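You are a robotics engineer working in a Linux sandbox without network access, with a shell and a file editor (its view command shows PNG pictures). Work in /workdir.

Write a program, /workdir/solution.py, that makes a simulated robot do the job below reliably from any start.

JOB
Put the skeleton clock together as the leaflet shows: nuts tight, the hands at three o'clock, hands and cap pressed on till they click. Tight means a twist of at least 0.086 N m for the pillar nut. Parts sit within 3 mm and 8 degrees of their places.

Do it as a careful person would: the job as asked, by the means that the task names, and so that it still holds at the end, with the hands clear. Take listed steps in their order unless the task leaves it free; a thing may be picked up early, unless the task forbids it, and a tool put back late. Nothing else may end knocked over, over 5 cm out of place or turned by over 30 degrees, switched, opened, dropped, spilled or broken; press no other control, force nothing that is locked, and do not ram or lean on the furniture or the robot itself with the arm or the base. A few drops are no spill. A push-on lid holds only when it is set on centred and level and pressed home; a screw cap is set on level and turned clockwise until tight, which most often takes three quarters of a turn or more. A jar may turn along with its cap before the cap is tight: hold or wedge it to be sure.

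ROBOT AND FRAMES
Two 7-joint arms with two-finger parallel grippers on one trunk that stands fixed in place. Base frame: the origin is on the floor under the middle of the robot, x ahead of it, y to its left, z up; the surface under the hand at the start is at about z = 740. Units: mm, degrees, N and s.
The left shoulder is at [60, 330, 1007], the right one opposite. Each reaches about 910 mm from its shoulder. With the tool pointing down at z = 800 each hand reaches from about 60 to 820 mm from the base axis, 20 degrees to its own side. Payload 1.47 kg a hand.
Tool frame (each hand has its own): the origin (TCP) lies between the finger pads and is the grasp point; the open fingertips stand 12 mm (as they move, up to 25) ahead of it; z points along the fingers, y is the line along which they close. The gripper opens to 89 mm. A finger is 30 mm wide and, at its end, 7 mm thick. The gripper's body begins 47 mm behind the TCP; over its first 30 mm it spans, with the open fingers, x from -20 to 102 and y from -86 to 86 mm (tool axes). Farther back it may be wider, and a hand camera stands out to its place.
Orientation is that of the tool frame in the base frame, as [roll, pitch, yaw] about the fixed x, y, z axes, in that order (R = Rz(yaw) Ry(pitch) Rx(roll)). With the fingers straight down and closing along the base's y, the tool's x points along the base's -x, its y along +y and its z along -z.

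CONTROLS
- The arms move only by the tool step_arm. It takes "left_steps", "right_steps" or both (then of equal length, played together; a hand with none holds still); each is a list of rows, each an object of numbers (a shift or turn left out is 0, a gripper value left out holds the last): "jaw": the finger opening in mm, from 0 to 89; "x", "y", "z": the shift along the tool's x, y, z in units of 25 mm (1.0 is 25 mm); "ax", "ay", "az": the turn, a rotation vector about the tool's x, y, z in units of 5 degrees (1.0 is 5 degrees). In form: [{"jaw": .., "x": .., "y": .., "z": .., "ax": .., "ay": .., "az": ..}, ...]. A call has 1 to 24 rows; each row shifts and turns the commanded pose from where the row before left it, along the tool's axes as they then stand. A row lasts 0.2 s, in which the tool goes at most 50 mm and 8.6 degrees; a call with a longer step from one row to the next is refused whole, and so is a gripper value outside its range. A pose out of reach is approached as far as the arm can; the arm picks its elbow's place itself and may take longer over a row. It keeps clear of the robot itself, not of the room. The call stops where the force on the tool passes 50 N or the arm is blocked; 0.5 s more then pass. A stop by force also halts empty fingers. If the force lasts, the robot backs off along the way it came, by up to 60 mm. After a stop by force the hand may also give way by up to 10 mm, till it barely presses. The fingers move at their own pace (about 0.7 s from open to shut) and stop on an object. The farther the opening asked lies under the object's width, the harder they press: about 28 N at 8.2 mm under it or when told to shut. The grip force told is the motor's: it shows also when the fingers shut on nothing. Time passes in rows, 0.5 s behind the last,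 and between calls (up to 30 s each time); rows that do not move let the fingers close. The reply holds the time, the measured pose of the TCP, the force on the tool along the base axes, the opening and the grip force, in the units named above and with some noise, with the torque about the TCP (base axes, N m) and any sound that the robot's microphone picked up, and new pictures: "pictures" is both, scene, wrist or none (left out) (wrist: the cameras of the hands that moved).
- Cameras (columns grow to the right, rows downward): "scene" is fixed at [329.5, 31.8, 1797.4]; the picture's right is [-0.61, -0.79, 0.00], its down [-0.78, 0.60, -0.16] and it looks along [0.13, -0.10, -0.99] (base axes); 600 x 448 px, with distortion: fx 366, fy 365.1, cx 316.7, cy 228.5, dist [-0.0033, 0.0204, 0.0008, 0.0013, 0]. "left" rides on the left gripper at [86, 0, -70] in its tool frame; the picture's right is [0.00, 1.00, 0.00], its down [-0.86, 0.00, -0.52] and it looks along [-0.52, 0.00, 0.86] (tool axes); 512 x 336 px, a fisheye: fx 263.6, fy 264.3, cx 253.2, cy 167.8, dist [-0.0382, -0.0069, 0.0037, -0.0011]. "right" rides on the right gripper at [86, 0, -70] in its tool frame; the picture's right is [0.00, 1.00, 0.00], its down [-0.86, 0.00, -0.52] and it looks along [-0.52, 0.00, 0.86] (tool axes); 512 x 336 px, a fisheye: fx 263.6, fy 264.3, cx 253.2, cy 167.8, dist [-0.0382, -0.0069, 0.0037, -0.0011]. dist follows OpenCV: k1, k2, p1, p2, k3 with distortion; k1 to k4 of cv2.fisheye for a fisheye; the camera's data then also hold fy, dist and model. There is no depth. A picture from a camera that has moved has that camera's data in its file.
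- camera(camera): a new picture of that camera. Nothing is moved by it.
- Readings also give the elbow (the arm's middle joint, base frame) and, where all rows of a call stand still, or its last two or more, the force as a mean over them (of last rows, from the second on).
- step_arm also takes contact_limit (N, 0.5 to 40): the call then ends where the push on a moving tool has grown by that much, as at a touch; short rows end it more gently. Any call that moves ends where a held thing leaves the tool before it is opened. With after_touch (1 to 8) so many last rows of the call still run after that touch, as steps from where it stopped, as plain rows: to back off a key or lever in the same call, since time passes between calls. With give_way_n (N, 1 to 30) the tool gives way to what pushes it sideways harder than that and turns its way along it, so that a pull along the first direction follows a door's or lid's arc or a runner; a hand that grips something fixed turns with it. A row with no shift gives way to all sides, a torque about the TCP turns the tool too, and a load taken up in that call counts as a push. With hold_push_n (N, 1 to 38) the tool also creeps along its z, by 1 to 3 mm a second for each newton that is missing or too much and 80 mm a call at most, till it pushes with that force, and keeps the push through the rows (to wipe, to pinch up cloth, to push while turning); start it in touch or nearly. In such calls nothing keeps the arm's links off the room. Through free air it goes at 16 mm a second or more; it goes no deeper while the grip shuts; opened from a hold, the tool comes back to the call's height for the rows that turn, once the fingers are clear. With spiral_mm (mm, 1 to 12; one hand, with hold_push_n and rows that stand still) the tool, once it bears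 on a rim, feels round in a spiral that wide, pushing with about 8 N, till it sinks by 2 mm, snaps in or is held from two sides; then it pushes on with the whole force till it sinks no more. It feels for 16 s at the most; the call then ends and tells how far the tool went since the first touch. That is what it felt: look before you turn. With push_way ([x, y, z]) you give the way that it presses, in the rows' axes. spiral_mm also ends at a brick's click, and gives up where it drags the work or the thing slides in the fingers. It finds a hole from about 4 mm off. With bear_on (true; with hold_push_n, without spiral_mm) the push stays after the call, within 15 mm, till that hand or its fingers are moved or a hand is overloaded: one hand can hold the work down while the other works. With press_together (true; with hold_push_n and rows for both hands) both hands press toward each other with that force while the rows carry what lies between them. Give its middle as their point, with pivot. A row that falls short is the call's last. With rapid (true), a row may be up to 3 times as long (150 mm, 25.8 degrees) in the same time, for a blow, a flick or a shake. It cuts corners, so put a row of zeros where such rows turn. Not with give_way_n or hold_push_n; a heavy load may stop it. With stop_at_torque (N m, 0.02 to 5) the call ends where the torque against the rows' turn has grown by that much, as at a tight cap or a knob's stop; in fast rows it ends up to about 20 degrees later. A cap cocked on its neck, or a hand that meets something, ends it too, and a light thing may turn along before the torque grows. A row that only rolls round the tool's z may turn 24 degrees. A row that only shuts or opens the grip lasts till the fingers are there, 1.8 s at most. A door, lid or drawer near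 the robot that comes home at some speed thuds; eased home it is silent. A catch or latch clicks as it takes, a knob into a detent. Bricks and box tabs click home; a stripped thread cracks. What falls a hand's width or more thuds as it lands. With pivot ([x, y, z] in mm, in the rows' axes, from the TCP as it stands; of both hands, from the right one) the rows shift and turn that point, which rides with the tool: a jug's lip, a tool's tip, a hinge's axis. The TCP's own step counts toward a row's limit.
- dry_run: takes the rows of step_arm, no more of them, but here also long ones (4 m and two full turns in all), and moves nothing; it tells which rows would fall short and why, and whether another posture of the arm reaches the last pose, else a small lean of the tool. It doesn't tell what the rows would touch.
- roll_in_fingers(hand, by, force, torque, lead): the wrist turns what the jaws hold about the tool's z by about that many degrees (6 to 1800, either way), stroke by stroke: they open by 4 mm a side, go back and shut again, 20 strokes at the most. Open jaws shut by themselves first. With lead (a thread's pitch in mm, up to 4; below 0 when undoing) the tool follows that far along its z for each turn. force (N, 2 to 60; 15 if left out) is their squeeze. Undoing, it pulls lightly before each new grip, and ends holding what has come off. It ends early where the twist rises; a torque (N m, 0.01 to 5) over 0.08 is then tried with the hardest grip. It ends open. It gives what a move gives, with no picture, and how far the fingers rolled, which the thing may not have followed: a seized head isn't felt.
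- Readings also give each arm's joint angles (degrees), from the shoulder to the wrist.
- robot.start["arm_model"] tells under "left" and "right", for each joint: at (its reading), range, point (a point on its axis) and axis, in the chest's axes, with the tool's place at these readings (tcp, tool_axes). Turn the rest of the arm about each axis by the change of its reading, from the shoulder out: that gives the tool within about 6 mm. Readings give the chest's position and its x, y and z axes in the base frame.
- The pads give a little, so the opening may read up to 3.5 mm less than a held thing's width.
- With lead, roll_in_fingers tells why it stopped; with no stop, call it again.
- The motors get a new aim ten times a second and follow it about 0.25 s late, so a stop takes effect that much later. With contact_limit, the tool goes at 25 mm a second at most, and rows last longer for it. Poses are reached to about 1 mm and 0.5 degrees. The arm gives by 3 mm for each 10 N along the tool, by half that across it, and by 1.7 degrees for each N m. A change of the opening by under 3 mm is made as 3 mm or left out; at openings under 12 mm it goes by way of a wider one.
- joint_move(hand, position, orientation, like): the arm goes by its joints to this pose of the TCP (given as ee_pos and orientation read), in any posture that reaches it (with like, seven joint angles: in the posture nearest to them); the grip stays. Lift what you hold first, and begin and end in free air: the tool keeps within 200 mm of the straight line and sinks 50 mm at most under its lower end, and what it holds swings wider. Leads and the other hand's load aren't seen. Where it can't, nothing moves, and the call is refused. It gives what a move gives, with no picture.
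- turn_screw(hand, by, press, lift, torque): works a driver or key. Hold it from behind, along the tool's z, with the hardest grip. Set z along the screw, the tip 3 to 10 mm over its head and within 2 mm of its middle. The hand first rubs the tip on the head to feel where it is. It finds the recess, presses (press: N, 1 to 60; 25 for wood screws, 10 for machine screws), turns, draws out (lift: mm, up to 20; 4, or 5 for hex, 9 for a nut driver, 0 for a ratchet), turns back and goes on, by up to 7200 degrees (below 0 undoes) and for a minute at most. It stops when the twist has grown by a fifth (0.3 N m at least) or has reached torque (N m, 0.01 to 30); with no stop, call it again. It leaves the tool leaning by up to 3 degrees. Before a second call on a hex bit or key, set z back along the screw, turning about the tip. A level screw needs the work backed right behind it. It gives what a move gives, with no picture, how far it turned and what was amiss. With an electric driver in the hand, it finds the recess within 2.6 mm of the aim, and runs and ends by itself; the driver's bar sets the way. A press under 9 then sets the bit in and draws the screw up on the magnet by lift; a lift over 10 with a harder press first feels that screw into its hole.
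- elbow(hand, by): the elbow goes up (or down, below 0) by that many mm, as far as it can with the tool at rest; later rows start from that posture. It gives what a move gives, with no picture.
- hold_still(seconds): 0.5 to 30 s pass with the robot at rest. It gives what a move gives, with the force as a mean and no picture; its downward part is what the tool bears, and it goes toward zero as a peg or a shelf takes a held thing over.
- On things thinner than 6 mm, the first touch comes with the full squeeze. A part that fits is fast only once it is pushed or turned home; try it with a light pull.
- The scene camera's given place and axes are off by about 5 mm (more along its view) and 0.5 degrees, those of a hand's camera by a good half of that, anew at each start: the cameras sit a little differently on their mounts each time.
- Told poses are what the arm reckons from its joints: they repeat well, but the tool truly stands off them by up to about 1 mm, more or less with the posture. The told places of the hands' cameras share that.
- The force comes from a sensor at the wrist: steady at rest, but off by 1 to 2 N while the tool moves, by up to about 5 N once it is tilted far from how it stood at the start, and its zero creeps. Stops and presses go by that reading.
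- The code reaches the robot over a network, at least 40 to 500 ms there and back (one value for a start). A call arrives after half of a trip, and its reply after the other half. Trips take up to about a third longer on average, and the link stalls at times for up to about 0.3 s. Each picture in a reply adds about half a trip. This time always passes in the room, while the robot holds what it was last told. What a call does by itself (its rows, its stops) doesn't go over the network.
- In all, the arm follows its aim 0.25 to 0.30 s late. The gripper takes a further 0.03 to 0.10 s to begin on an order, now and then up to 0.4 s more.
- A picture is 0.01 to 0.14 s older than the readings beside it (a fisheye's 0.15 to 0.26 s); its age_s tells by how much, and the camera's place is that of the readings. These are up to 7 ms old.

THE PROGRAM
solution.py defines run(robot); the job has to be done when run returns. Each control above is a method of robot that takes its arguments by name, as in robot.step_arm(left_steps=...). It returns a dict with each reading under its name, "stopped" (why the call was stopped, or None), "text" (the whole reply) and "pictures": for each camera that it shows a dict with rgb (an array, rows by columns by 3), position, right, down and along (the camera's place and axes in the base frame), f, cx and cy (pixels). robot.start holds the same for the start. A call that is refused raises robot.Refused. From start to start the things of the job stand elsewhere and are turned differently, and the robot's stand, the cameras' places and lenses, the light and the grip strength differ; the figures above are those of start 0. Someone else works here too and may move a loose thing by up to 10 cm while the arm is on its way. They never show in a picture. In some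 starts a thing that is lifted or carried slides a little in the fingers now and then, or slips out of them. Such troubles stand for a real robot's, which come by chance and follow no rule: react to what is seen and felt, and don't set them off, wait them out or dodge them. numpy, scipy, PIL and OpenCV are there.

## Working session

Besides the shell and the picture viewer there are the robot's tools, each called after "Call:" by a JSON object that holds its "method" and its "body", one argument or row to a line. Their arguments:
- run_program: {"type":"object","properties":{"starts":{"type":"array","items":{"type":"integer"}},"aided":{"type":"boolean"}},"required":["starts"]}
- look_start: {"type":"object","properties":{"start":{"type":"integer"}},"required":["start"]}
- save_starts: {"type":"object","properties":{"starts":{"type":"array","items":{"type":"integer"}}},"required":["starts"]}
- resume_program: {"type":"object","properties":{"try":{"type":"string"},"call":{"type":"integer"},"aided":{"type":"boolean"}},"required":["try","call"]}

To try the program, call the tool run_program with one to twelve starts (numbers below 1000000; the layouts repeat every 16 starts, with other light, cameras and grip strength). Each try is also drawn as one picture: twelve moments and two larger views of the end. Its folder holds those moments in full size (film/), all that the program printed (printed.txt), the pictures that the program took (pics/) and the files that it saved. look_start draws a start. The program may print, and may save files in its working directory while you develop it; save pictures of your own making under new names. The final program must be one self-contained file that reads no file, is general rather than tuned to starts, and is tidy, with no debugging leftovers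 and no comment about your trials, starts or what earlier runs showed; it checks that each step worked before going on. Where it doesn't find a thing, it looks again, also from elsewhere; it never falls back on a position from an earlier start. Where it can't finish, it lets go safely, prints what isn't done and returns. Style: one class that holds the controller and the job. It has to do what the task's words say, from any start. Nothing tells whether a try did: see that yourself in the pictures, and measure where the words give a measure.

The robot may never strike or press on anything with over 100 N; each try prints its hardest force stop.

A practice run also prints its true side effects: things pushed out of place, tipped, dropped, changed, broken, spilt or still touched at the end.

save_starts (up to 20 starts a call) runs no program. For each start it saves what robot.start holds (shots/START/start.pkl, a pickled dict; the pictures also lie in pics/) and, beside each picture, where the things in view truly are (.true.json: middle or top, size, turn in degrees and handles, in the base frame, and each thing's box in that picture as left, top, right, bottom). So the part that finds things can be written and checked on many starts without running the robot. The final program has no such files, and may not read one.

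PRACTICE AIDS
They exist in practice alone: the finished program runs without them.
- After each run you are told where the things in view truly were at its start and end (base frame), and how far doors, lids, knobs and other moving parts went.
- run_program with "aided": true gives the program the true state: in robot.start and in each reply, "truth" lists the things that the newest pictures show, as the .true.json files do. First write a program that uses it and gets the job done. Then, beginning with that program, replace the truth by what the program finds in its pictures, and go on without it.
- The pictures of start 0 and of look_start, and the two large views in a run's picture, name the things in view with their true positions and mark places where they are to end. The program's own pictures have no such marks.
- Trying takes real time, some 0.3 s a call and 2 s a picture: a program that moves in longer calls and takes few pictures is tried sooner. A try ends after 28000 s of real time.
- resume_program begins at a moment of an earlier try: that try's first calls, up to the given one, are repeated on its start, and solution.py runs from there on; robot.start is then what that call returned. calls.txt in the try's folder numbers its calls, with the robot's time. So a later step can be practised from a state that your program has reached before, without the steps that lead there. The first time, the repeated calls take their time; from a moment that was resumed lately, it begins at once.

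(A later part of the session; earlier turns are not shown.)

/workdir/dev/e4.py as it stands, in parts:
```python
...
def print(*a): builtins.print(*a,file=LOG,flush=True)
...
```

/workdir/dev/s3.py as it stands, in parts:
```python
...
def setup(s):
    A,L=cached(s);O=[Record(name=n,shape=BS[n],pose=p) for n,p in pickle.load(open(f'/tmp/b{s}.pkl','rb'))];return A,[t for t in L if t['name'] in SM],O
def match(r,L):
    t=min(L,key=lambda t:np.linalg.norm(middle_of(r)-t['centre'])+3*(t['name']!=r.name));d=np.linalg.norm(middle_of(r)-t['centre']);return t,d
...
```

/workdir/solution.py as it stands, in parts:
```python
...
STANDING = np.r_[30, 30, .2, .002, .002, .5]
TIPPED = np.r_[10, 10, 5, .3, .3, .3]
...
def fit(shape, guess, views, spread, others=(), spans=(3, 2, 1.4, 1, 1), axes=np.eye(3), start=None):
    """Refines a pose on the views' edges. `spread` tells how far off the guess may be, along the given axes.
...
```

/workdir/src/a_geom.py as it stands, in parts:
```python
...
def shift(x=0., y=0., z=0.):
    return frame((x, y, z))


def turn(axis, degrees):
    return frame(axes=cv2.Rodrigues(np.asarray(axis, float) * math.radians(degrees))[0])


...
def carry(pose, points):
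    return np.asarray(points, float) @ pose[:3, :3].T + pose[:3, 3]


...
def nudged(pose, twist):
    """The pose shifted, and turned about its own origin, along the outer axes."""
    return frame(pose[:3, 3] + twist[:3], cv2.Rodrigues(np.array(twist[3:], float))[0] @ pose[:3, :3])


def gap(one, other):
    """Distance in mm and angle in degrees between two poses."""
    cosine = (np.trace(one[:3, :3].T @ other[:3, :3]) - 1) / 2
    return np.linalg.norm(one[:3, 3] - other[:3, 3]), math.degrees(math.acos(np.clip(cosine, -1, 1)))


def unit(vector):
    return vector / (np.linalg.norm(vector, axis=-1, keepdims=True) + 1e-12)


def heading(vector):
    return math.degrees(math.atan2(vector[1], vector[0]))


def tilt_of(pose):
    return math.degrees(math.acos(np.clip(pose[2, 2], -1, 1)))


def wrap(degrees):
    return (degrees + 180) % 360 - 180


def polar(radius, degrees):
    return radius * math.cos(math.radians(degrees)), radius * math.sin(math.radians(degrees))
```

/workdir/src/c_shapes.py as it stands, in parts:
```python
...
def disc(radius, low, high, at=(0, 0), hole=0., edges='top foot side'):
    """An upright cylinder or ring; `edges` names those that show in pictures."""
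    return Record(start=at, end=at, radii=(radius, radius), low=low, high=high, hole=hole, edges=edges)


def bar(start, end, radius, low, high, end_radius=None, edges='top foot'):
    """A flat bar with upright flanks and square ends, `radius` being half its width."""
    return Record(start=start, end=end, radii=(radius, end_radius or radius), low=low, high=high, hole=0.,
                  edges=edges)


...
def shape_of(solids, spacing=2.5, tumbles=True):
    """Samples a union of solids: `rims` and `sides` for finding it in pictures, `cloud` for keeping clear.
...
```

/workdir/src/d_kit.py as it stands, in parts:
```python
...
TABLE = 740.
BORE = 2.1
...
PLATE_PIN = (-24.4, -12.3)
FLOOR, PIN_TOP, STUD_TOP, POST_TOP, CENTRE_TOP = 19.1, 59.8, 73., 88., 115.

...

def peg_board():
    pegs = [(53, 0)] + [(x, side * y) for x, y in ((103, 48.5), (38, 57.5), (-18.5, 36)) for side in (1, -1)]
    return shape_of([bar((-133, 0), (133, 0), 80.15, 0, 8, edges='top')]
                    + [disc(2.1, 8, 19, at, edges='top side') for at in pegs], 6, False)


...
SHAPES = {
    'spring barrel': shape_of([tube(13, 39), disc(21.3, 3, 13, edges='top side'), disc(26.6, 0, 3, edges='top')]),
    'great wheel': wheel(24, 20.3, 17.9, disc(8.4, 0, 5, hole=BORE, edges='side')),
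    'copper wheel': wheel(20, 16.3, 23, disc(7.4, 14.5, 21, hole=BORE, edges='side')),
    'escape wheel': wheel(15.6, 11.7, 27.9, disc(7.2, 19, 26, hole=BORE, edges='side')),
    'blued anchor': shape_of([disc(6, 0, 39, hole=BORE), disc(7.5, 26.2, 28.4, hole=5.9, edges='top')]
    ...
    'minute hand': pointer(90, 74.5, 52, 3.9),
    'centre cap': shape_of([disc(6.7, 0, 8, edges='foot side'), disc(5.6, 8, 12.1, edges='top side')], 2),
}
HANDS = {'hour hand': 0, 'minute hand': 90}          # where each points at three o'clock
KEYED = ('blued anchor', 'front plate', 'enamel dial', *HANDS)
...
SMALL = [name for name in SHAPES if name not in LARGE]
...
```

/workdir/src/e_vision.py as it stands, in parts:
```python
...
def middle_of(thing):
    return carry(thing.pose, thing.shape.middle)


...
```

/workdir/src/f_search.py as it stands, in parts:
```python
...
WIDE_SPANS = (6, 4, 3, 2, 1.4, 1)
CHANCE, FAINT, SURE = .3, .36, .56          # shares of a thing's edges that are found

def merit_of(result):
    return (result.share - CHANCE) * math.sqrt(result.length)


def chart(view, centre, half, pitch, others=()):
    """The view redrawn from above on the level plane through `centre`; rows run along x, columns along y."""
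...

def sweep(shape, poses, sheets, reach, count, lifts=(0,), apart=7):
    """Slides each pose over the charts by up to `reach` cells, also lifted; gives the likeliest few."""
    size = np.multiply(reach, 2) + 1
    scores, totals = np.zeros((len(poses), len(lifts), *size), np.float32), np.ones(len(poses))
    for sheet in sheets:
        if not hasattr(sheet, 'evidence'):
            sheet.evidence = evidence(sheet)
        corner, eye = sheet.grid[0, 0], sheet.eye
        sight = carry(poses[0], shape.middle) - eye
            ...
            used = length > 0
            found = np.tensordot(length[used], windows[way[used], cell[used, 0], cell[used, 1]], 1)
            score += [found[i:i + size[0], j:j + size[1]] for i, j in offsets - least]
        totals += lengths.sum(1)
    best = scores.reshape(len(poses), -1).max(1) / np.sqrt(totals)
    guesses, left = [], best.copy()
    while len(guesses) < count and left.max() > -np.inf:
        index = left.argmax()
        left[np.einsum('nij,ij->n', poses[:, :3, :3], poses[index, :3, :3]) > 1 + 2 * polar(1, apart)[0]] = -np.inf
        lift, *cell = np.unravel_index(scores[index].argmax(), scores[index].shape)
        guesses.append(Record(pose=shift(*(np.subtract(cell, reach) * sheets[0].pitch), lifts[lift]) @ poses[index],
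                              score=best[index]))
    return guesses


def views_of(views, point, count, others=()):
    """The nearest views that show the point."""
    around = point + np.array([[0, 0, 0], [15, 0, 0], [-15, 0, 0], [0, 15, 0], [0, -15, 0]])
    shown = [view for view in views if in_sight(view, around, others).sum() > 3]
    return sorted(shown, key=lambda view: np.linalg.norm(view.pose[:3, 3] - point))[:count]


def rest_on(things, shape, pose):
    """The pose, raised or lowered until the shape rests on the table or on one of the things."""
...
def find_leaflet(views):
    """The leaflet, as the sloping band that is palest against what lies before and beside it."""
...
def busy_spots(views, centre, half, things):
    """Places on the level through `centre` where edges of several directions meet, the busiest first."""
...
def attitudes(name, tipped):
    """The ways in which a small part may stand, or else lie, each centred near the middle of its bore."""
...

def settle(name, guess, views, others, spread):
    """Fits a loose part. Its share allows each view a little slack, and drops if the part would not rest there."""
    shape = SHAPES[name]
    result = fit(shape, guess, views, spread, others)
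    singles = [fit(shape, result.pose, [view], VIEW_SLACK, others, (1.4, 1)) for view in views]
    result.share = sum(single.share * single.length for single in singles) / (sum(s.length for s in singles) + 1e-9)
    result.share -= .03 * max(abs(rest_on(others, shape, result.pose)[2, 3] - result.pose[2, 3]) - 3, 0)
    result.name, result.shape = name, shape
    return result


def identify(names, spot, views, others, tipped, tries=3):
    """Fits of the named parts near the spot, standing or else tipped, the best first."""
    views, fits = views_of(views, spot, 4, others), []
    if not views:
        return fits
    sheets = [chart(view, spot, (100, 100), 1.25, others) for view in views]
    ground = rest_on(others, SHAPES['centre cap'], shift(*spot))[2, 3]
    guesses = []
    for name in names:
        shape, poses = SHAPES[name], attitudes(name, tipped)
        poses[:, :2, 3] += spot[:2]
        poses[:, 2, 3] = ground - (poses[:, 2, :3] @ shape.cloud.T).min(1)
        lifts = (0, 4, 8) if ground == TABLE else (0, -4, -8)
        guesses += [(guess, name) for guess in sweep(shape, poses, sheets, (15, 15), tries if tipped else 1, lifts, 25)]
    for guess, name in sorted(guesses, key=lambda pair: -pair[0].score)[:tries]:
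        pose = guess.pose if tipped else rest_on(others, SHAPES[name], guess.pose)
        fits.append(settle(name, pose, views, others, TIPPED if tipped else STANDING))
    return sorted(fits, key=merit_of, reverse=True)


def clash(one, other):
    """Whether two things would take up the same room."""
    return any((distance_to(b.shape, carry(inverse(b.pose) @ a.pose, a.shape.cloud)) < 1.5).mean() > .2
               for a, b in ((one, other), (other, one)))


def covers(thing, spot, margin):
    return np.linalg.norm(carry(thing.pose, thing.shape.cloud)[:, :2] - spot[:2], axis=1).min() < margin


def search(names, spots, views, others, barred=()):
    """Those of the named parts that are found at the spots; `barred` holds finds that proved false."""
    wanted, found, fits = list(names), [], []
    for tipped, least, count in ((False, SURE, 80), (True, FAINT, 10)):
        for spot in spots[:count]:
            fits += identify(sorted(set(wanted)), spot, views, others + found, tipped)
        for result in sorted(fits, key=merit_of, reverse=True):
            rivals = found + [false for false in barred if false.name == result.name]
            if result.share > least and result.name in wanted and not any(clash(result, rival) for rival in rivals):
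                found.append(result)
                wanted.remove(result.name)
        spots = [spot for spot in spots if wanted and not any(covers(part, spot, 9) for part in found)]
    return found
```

View /tmp/d.png

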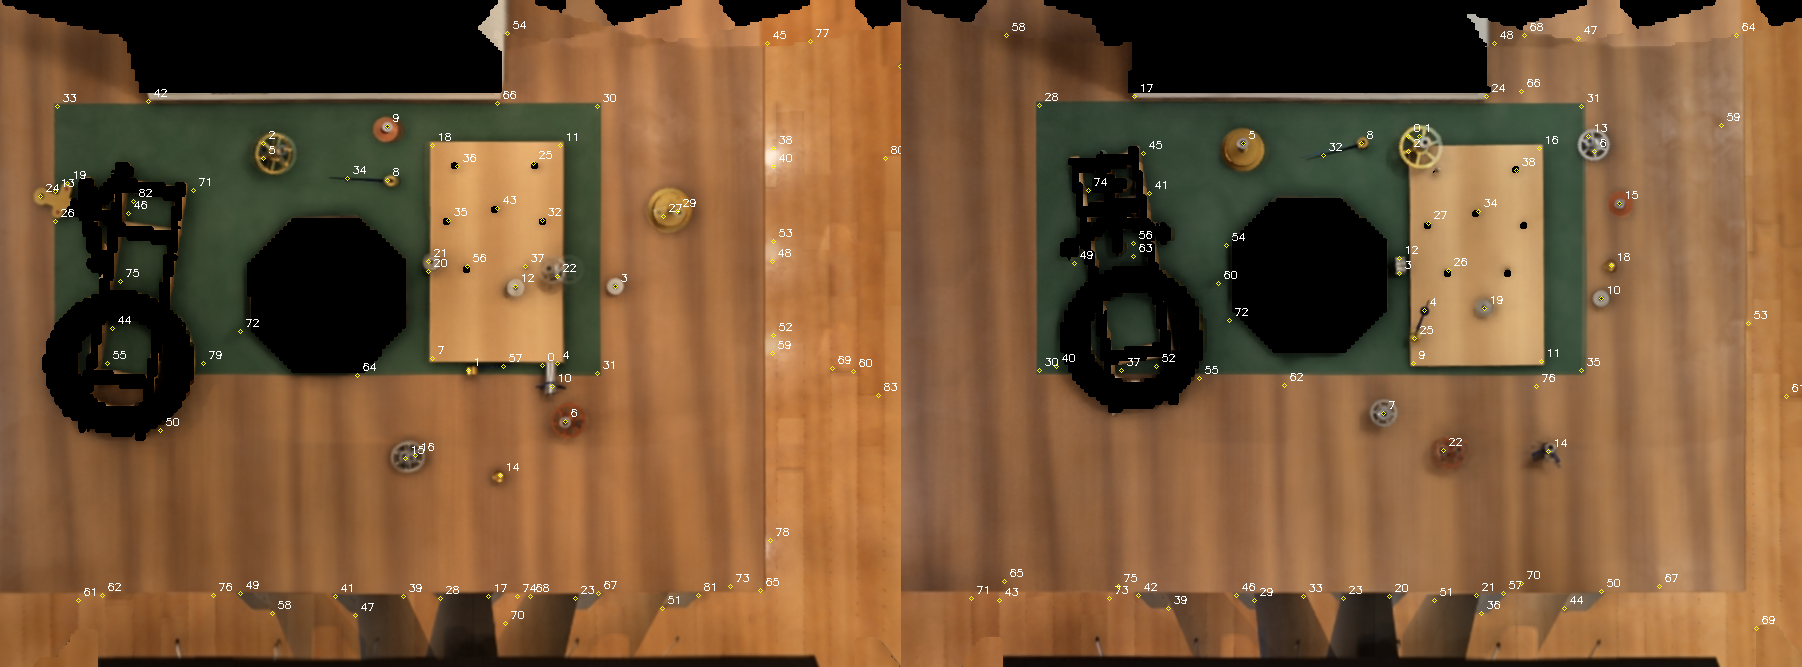

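View /tmp/e.png

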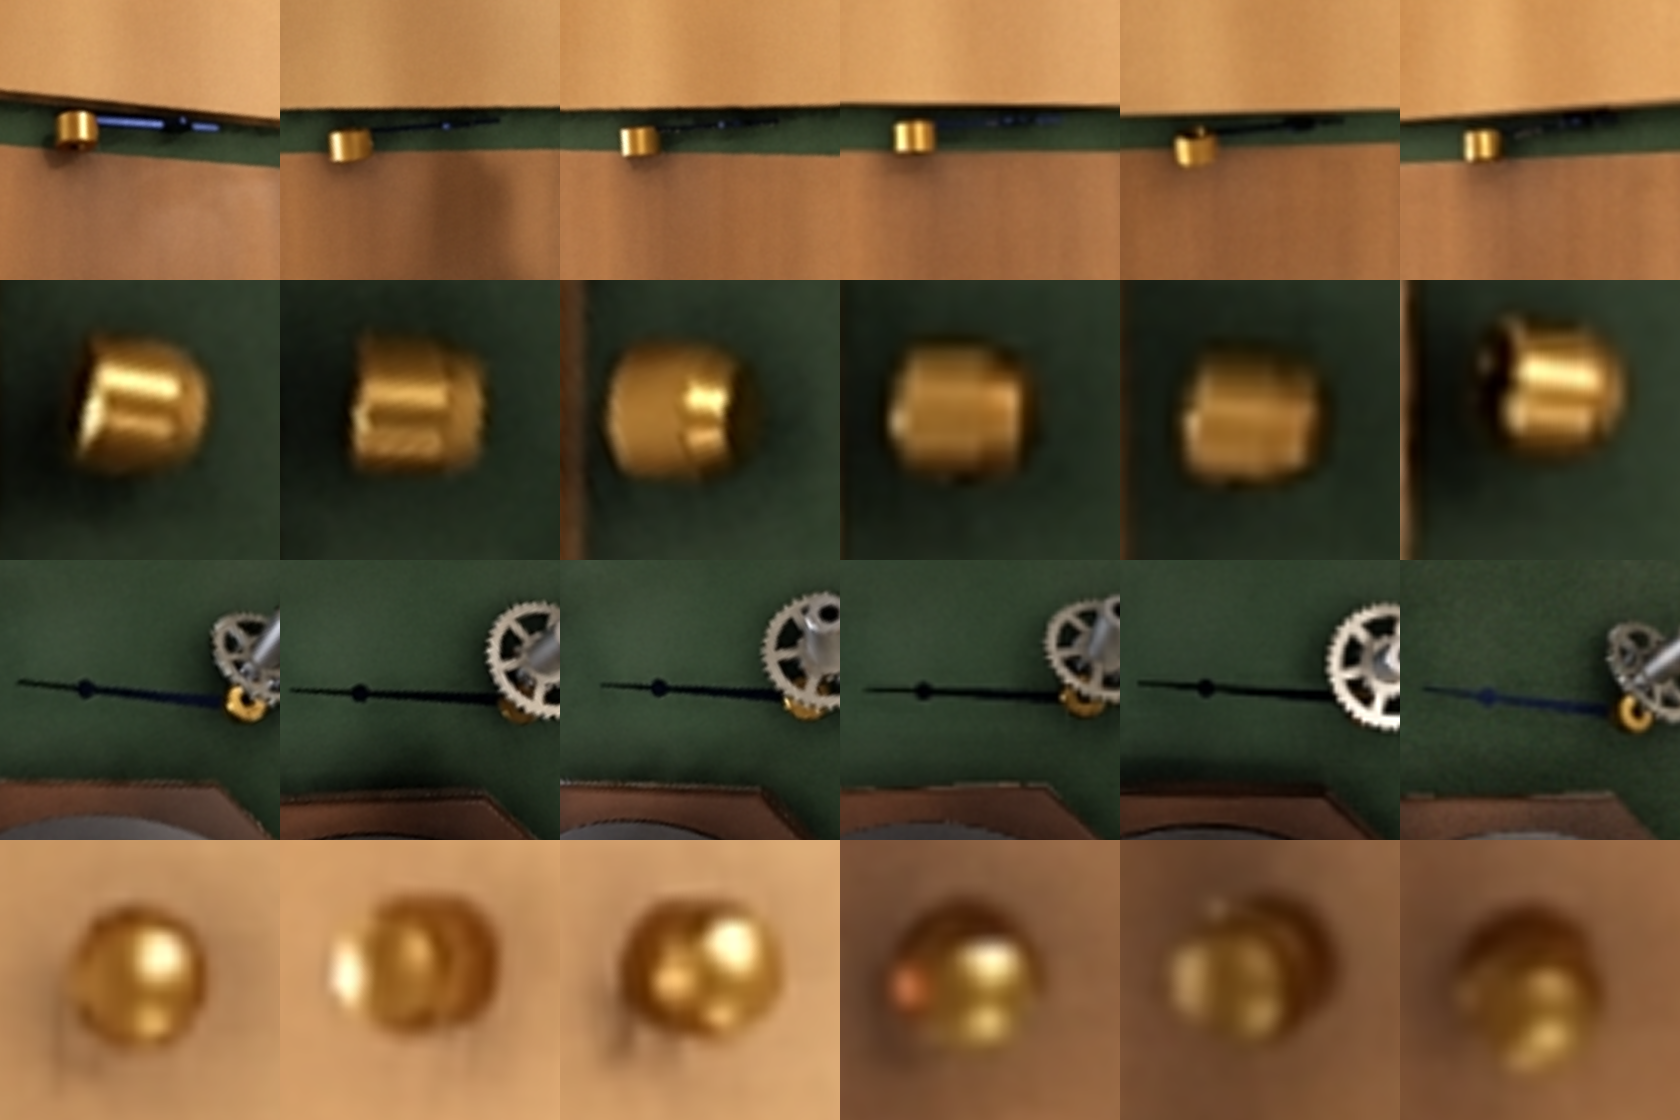

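```bash
cd /workdir && export OMP_NUM_THREADS=1 OPENBLAS_NUM_THREADS=1 && python - <<'E'
p='src/d_kit.py';s=open(p).read()
s=s.replace("""shape_of([disc(6.7, 0, 8, edges='foot side'), disc(5.6, 8, 12.1, edges='top side')], 2)""","""shape_of([disc(6.7, 0, 8, hole=BORE, edges='foot side'), disc(5.6, 8, 12.1, edges='top side')], 2)""")
s=s.replace("""def peg_board():
    pegs = [(53, 0)] + [(x, side * y) for x, y in ((103, 48.5), (38, 57.5), (-18.5, 36)) for side in (1, -1)]
    return shape_of([bar((-133, 0), (133, 0), 80.15, 0, 8, edges='top')]
                    + [disc(2.1, 8, 19, at, edges='top side') for at in pegs], 6, False)
""","""def peg_board():
    return shape_of([bar((-133, 0), (133, 0), 80.15, 0, 8, edges='top')]
                    + [disc(2.1, 8, 19, at, edges='top side') for at in PEGS], 6, False)
""")
s=s.replace("FLOOR, PIN_TOP,","PEGS = [(53, 0)] + [(x, side * y) for x, y in ((103, 48.5), (38, 57.5), (-18.5, 36)) for side in (1, -1)]\nFLOOR, PIN_TOP,")
s=s.replace("HANDS = {'hour hand'","HUB = shape_of([disc(6.7, 0, 8.6, hole=BORE)])\nHANDS = {'hour hand'")
open(p,'w').write(s)
p='src/f_search.py';s=open(p).read()
a=s.index("def settle");b=s.index("def identify")
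s=s[:a]+'''def share_of(shape, pose, views, others):
    """The share of the shape's edges that the views show, each view being allowed a little slack."""
    singles = [fit(shape, pose, [view], VIEW_SLACK, others, (1.4, 1)) for view in views]
    return sum(single.share * single.length for single in singles) / (sum(single.length for single in singles) + 1e-9)


def settle(name, guess, views, others, tipped):
    """Fits a loose part. Its share drops for what is unlikely: lying, standing on its head, resting on nothing."""
    shape = SHAPES[name]
    result = fit(shape, guess, views, TIPPED if tipped else STANDING, others)
    pose = result.pose
    if name == 'pillar nut' and tilt_of(pose) > 90:
        pose = pose @ shift(z=shape.high[0]) @ turn(X, 180)
    if tipped and tilt_of(pose) < 9 and name in SMALL:
        return settle(name, rest_on(others, shape, upright(pose)), views, others, False)
    share = share_of(shape, pose, views, others)
    if name in HANDS:
        share = min(share, share_of(HUB, pose, views, others) + .05)
    share -= .03 * max(abs(rest_on(others, shape, pose)[2, 3] - pose[2, 3]) - 3, 0)
    share -= .03 * (tilt_of(pose) > 9) + .05 * (tilt_of(pose) > 150)
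    return Record(name=name, shape=shape, pose=pose, share=share, length=result.length)


'''+s[b:]
s=s.replace("fits.append(settle(name, pose, views, others, TIPPED if tipped else STANDING))","fits.append(settle(name, pose, views, others, tipped))")
open(p,'w').write(s)
p='src/a_geom.py';s=open(p).read()
s=s.replace("def wrap(",'''def upright(pose):
    """The pose, stood up by the shortest turn."""
    return nudged(pose, np.r_[0, 0, 0, unit(np.cross(pose[:3, 2], Z)) * math.radians(tilt_of(pose))])


def wrap(''')
open(p,'w').write(s)
E
cat > dev/d4.py <<'E'
from s3 import *
for s in [int(a) for a in sys.argv[1:]]:
    A,L,O=setup(s);V=[v for v in A if v.tag=='survey'];t0=time.time()
    O=O[:5]+[find_leaflet(V)];B=O[2].pose
    S=[p for p in busy_spots(V,np.array([B[0,3]-40,B[1,3]+190,750]),(350,495),O)]
    marks=carry(B,[(*a,0) for a in PEGS+[(x,y) for x in(133,-133) for y in(80,-80)]])[:,:2]
    S=[p for p in S if not any(covers(o,p,8) for o in O if o.name!='board')]
    S.sort(key=lambda p:np.linalg.norm(marks-p[:2],axis=1).min()<7)
    R=search(SMALL+['pillar nut']*2,S,V,O);good=[];bad=[]
    pickle.dump([(o.name,o.pose) for o in O+R],open(f'/tmp/w{s}.pkl','wb'))
    for r in R:
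        t,d=match(r,L);txt=f"{r.name[:4]}{r.name.split()[1][0]} {r.share:.2f}/{merit_of(r):.0f}"
        if t['name']==r.name and d<4.5:
            t['ok']=1
            if t['tilt'] or tilt_of(r.pose)>3 or r.share<.58: good.append(txt+f" t{tilt_of(r.pose):.0f}/{t['tilt']}")
        else: bad.append(txt+f"@{t['name'] if d<35 else '-'} d{d:.0f} t{tilt_of(r.pose):.0f}")
    print(s,f'{time.time()-t0:.0f}s',len(S),good,'BAD',bad,'MISS',[(t['name'],t['tilt']) for t in L if 'ok' not in t],flush=True)
    for t in L:
        if t['tilt']:
            W=[v for v in A if v.tag=='close '+t['name']];OO=O+[r for r in R if r.name!=t['name'] or np.linalg.norm(middle_of(r)-t['centre'])>15]
            t0=time.time();S=busy_spots(W,np.array([*t['centre'][:2],750]),(36,36),O)
            F=sorted([f for p in S[:3] for tp in(0,1) for f in identify([t['name']],p,W,OO,tp,6)],key=merit_of,reverse=True)
            print('     close',t['name'],t['tilt'],f'{time.time()-t0:.0f}s',[f"t{tilt_of(f.pose):.0f} y{heading(f.pose[:,2]):.0f} d{np.linalg.norm(middle_of(f)-t['centre']):.0f} {f.share:.2f}/{merit_of(f):.1f}" for i,f in enumerate(F) if not any(g.pose[:3,2]@f.pose[:3,2]>.95 and np.linalg.norm(middle_of(f)-middle_of(g))<4 for g in F[:i])][:4])
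E
cd dev && (python d4.py 0 1 4 5 6 7 > /tmp/o1 & python d4.py 8 9 10 12 13 15 > /tmp/o2; wait; cat /tmp/o1 /tmp/o2)
```

```text
0 29s 35 ['hourw 0.69/12 t27/27', 'greaw 0.55/9 t0/0', 'minuh 0.43/4 t0/0'] BAD [] MISS []
     close hour wheel 27 1s ['t27 y-21 d3 0.61/9.8', 't15 y37 d4 0.46/5.1', 't156 y-69 d7 0.28/-0.9']
1 18s 35 ['pilln 0.74/9 t27/27', 'coppw 0.56/8 t0/0', 'centc 0.54/3 t0/0'] BAD [] MISS []
     close pillar nut 27 1s ['t26 y91 d1 0.75/8.7', 't0 y76 d4 0.53/4.7']
4 34s 39 ['greaw 0.52/7 t0/0', 'escaw 0.49/6 t0/0', 'centc 0.56/4 t0/0'] BAD ['minuh 0.36/2@- d38 t0'] MISS [('spring barrel', 13), ('minute hand', 0)]
     close spring barrel 13 2s ['t14 y65 d1 0.48/6.8', 't0 y48 d6 0.35/1.8', 't13 y-104 d11 0.26/-1.4', 't126 y-109 d21 0.19/-3.5']
5 16s 45 ['pilln 0.61/6 t88/90'] BAD [] MISS []
     close pillar nut 90 1s ['t90 y92 d1 0.67/7.1', 't89 y-89 d1 0.66/6.5', 't27 y-86 d0 0.40/2.0', 't24 y86 d1 0.40/2.0']
6 29s 39 ['sprib 0.57/10 t0/0', 'coppw 0.53/7 t0/0'] BAD ['bluea 0.50/6@blued anchor d5 t73', 'hourh 0.43/2@- d248 t73'] MISS [('blued anchor', 73), ('hour hand', 90)]
     close blued anchor 73 3s ['t73 y-180 d3 0.57/8.0', 't75 y180 d7 0.50/5.7', 't74 y-179 d6 0.49/5.4', 't92 y-89 d20 0.25/-1.4']
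     close hour hand 90 2s ['t94 y1 d1 0.45/4.3', 't94 y-0 d42 0.43/3.4', 't95 y-0 d21 0.35/1.3', 't117 y-180 d30 0.31/0.3']
7 16s 40 ['pilln 0.63/7 t42/44', 'centc 0.55/4 t0/0'] BAD [] MISS []
     close pillar nut 44 1s ['t45 y88 d1 0.64/7.2', 't0 y-12 d3 0.35/1.1']
8 21s 38 ['coppw 0.39/3 t61/56'] BAD [] MISS []
     close copper wheel 56 2s ['t57 y-171 d3 0.36/2.1', 't125 y10 d5 0.28/-0.8', 't106 y-8 d2 0.24/-2.3', 't107 y11 d2 0.24/-2.4']
9 20s 34 ['bluea 0.44/4 t91/90'] BAD [] MISS []
     close blued anchor 90 4s ['t90 y-89 d2 0.58/8.1', 't89 y-89 d6 0.46/4.7', 't94 y91 d2 0.32/0.5', 't76 y90 d7 0.27/-0.8']
10 15s 32 ['sprib 0.57/10 t0/0', 'pilln 0.57/5 t90/90', 'centc 0.49/3 t0/90'] BAD [] MISS []
     close pillar nut 90 1s ['t89 y91 d5 0.63/6.1', 't89 y-89 d3 0.62/5.8', 't36 y96 d3 0.39/1.7', 't14 y-82 d3 0.38/1.6']
     close centre cap 90 1s ['t174 y-144 d1 0.37/1.4', 't0 y40 d1 0.38/1.3', 't82 y178 d46 0.21/-1.6', 't32 y62 d50 0.16/-2.2']
12 19s 34 ['coppw 0.45/5 t55/56'] BAD [] MISS []
     close copper wheel 56 2s ['t57 y-95 d2 0.45/5.6', 't123 y85 d7 0.37/3.0', 't88 y-86 d7 0.31/0.4', 't75 y-0 d3 0.28/-0.6']
13 17s 37 ['greaw 0.46/6 t43/44'] BAD [] MISS []
     close great wheel 44 2s ['t43 y8 d2 0.46/6.0', 't136 y-173 d3 0.40/4.5', 't88 y-180 d39 0.22/-3.1', 't0 y124 d4 0.21/-3.7']
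15 27s 39 ['centc 0.57/4 t0/0', 'greaw 0.53/8 t0/0', 'coppw 0.52/7 t0/0', 'escaw 0.46/5 t89/86', 'pilln 0.56/5 t0/0'] BAD [] MISS []
     close escape wheel 86 2s ['t86 y2 d3 0.51/7.4', 't94 y-179 d15 0.29/-0.2', 't72 y-72 d9 0.25/-1.8', 't0 y-18 d15 0.22/-2.7']
```

```bash
cd /workdir && export OMP_NUM_THREADS=1 OPENBLAS_NUM_THREADS=1 && python - <<'E'
p='src/f_search.py';s=open(p).read()
s=s.replace("def sweep(shape, poses, sheets, reach, count, lifts=(0,), apart=7):","def sweep(shape, poses, sheets, reach, count, lifts=(0,), apart=7, keyed=True):")
s=s.replace("""        left[np.einsum('nij,ij->n', poses[:, :3, :3], poses[index, :3, :3]) > 1 + 2 * polar(1, apart)[0]] = -np.inf
""","""        cosines = (poses[:, :3, :3] * poses[index, :3, :3]).sum(1)
        left[(cosines.min(1) if keyed else cosines[:, 2]) > polar(1, apart)[0]] = -np.inf
""")
a=s.index("def identify");b=s.index("def clash")
s=s[:a]+'''def guesses_at(spot, names, views, others, tipped, count):
    """Rough poses of the named parts near the spot, standing or else tipped."""
    views, guesses = views_of(views, spot, 4, others), []
    sheets = [chart(view, spot, (100, 100), 1.25, others) for view in views]
    ground = rest_on(others, HUB, shift(*spot))[2, 3]
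    for name in names if views else ():
        shape, poses = SHAPES[name], attitudes(name, tipped)
        poses[:, :2, 3] += spot[:2]
        poses[:, 2, 3] = ground - (poses[:, 2, :3] @ shape.cloud.T).min(1)
        lifts = (0, 4, 8) if ground == TABLE else (0, -4, -8)
        for guess in sweep(shape, poses, sheets, (15, 15), count, lifts, 25, name in KEYED):
            guesses.append(Record(name=name, score=guess.score, views=views,
                                  pose=guess.pose if tipped else rest_on(others, shape, guess.pose)))
    return guesses


def identify(names, spots, views, others, tipped):
    """Fits of the named parts from their likeliest rough poses at the spots."""
    guesses = [guess for spot in spots for guess in guesses_at(spot, names, views, others, tipped, 4 if tipped else 1)]
    tried = {name: [] for name in names}
    for guess in sorted(guesses, key=lambda guess: -guess.score):
        earlier = tried[guess.name]
        if len(earlier) < (9 if tipped else 7) and not any(np.less(gap(guess.pose, pose), (3, 10)).all() for pose in earlier):
            earlier.append(guess.pose)
            yield settle(guess.name, guess.pose, guess.views, others, tipped)


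'''+s[b:]
a=s.index("def search")
s=s[:a]+'''def search(names, spots, views, others, barred=(), hasty=True):
    """Those of the named parts that are found at the spots; `barred` holds finds that have proved false.

    A hasty search doesn't try whether a part that seems to stand would fit better lying."""
    wanted, found, fits = list(names), [], []
    for tipped in (False, True):
        fits += identify(sorted(set(wanted)), spots, views, others + found, tipped)
        for result in sorted(fits, key=merit_of, reverse=True):
            good = result.share > FAINT if tipped else hasty and (result.share > SURE or merit_of(result) > 6)
            rivals = found + [false for false in barred if false.name == result.name]
            if good and result.name in wanted and not any(clash(result, rival) for rival in rivals):
                found.append(result)
                wanted.remove(result.name)
        spots = [spot for spot in spots if wanted and not any(covers(part, spot, 9) for part in found)]
    return found
'''
s=s.replace("= .3, .36, .56 ","= .3, .34, .56 ")
open(p,'w').write(s)
p='dev/d4.py';s=open(p).read()
s=s.replace("[f for p in S[:3] for tp in(0,1) for f in identify([t['name']],p,W,OO,tp,6)]","[f for tp in(0,1) for f in identify([t['name']],S[:4],W,OO,tp)]")
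s=s.replace("    S.sort(key=lambda p:np.linalg.norm(marks-p[:2],axis=1).min()<7)\n","    S=[p for p in S if np.linalg.norm(marks-p[:2],axis=1).min()>6]\n")
open(p,'w').write(s)
E
cd dev && (python d4.py 0 1 4 5 6 7 > /tmp/o1 & python d4.py 8 9 10 12 13 15 > /tmp/o2; wait; cat /tmp/o1 /tmp/o2)
```

```text
0 24s 31 ['greaw 0.55/9 t0/0', 'hourw 0.69/12 t27/27', 'minuh 0.43/4 t0/0'] BAD [] MISS []
     close hour wheel 27 1s ['t26 y-21 d3 0.61/9.8', 't16 y38 d4 0.46/5.1', 't156 y-69 d7 0.28/-0.9', 't138 y-162 d5 0.23/-2.8']
1 14s 29 ['coppw 0.56/8 t0/0', 'pilln 0.74/9 t27/27', 'centc 0.54/3 t0/0'] BAD [] MISS []
     close pillar nut 27 0s ['t26 y90 d1 0.74/8.7', 't0 y69 d4 0.53/4.6']
4 38s 34 ['greaw 0.52/7 t0/0', 'escaw 0.46/5 t0/0', 'centc 0.56/4 t0/0'] BAD ['sprib 0.44/5@spring barrel d5 t15', 'minuh 0.36/2@- d38 t0'] MISS [('spring barrel', 13), ('minute hand', 0)]
     close spring barrel 13 2s ['t14 y65 d1 0.48/6.8', 't0 y48 d6 0.35/1.8', 't29 y130 d11 0.27/-1.2', 't13 y-104 d11 0.26/-1.4']
5 15s 39 ['pilln 0.61/6 t88/90'] BAD [] MISS []
     close pillar nut 90 1s ['t90 y92 d1 0.67/7.1', 't89 y-89 d1 0.66/6.5', 't24 y86 d1 0.40/2.0', 't0 y-146 d6 0.18/-2.3']
6 30s 35 ['sprib 0.57/10 t0/0', 'coppw 0.53/7 t0/0', 'bluea 0.50/6 t74/73'] BAD ['hourh 0.36/1@hour hand d9 t0'] MISS [('hour hand', 90)]
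     close blued anchor 73 3s ['t73 y-180 d3 0.57/7.9', 't75 y180 d7 0.50/5.7', 't74 y-179 d6 0.49/5.4', 't0 y8 d17 0.23/-2.0']
     close hour hand 90 1s ['t94 y1 d1 0.45/4.3', 't94 y-0 d42 0.43/3.4', 't117 y-180 d30 0.31/0.3', 't0 y-11 d3 0.25/-1.3']
7 12s 36 ['pilln 0.63/7 t42/44', 'centc 0.55/4 t0/0'] BAD [] MISS []
     close pillar nut 44 1s ['t45 y88 d1 0.64/7.1', 't0 y-12 d3 0.35/1.1']
8 19s 34 ['coppw 0.39/3 t61/56'] BAD [] MISS []
     close copper wheel 56 1s ['t57 y-171 d3 0.36/2.1', 't125 y10 d5 0.28/-0.8', 't107 y11 d2 0.24/-2.4', 't91 y-171 d7 0.22/-2.8']
9 23s 29 ['bluea 0.44/4 t91/90'] BAD [] MISS []
     close blued anchor 90 4s ['t90 y-88 d2 0.52/6.4', 't89 y-89 d6 0.46/4.7', 't0 y108 d56 0.28/-0.4', 't0 y-163 d12 0.18/-3.3']
10 13s 26 ['sprib 0.57/10 t0/0', 'pilln 0.57/5 t90/90', 'centc 0.49/3 t0/90'] BAD [] MISS []
     close pillar nut 90 1s ['t89 y91 d5 0.63/6.1', 't89 y-89 d3 0.62/5.8', 't36 y96 d3 0.39/1.7', 't14 y-82 d3 0.38/1.6']
     close centre cap 90 1s ['t89 y-94 d1 0.47/3.2', 't12 y102 d3 0.46/2.7', 't175 y-131 d1 0.36/1.2', 't87 y-2 d4 0.32/0.4']
12 16s 28 ['coppw 0.45/5 t55/56'] BAD [] MISS []
     close copper wheel 56 2s ['t57 y-95 d2 0.45/5.6', 't123 y85 d7 0.37/3.0', 't88 y-86 d7 0.31/0.4', 't74 y-0 d3 0.28/-0.9']
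13 18s 32 ['greaw 0.46/6 t43/44'] BAD [] MISS []
     close great wheel 44 2s ['t43 y8 d2 0.46/6.0', 't136 y-173 d3 0.40/4.5', 't88 y-180 d39 0.22/-3.1', 't0 y124 d4 0.21/-3.7']
15 18s 34 ['greaw 0.53/8 t0/0', 'coppw 0.52/7 t0/0', 'centc 0.57/4 t0/0', 'escaw 0.46/5 t89/86', 'pilln 0.56/5 t0/0'] BAD [] MISS []
     close escape wheel 86 1s ['t88 y1 d3 0.50/6.9', 't0 y-18 d15 0.22/-2.7', 't0 y-65 d12 0.21/-3.0', 't110 y-82 d18 0.21/-3.3']
```

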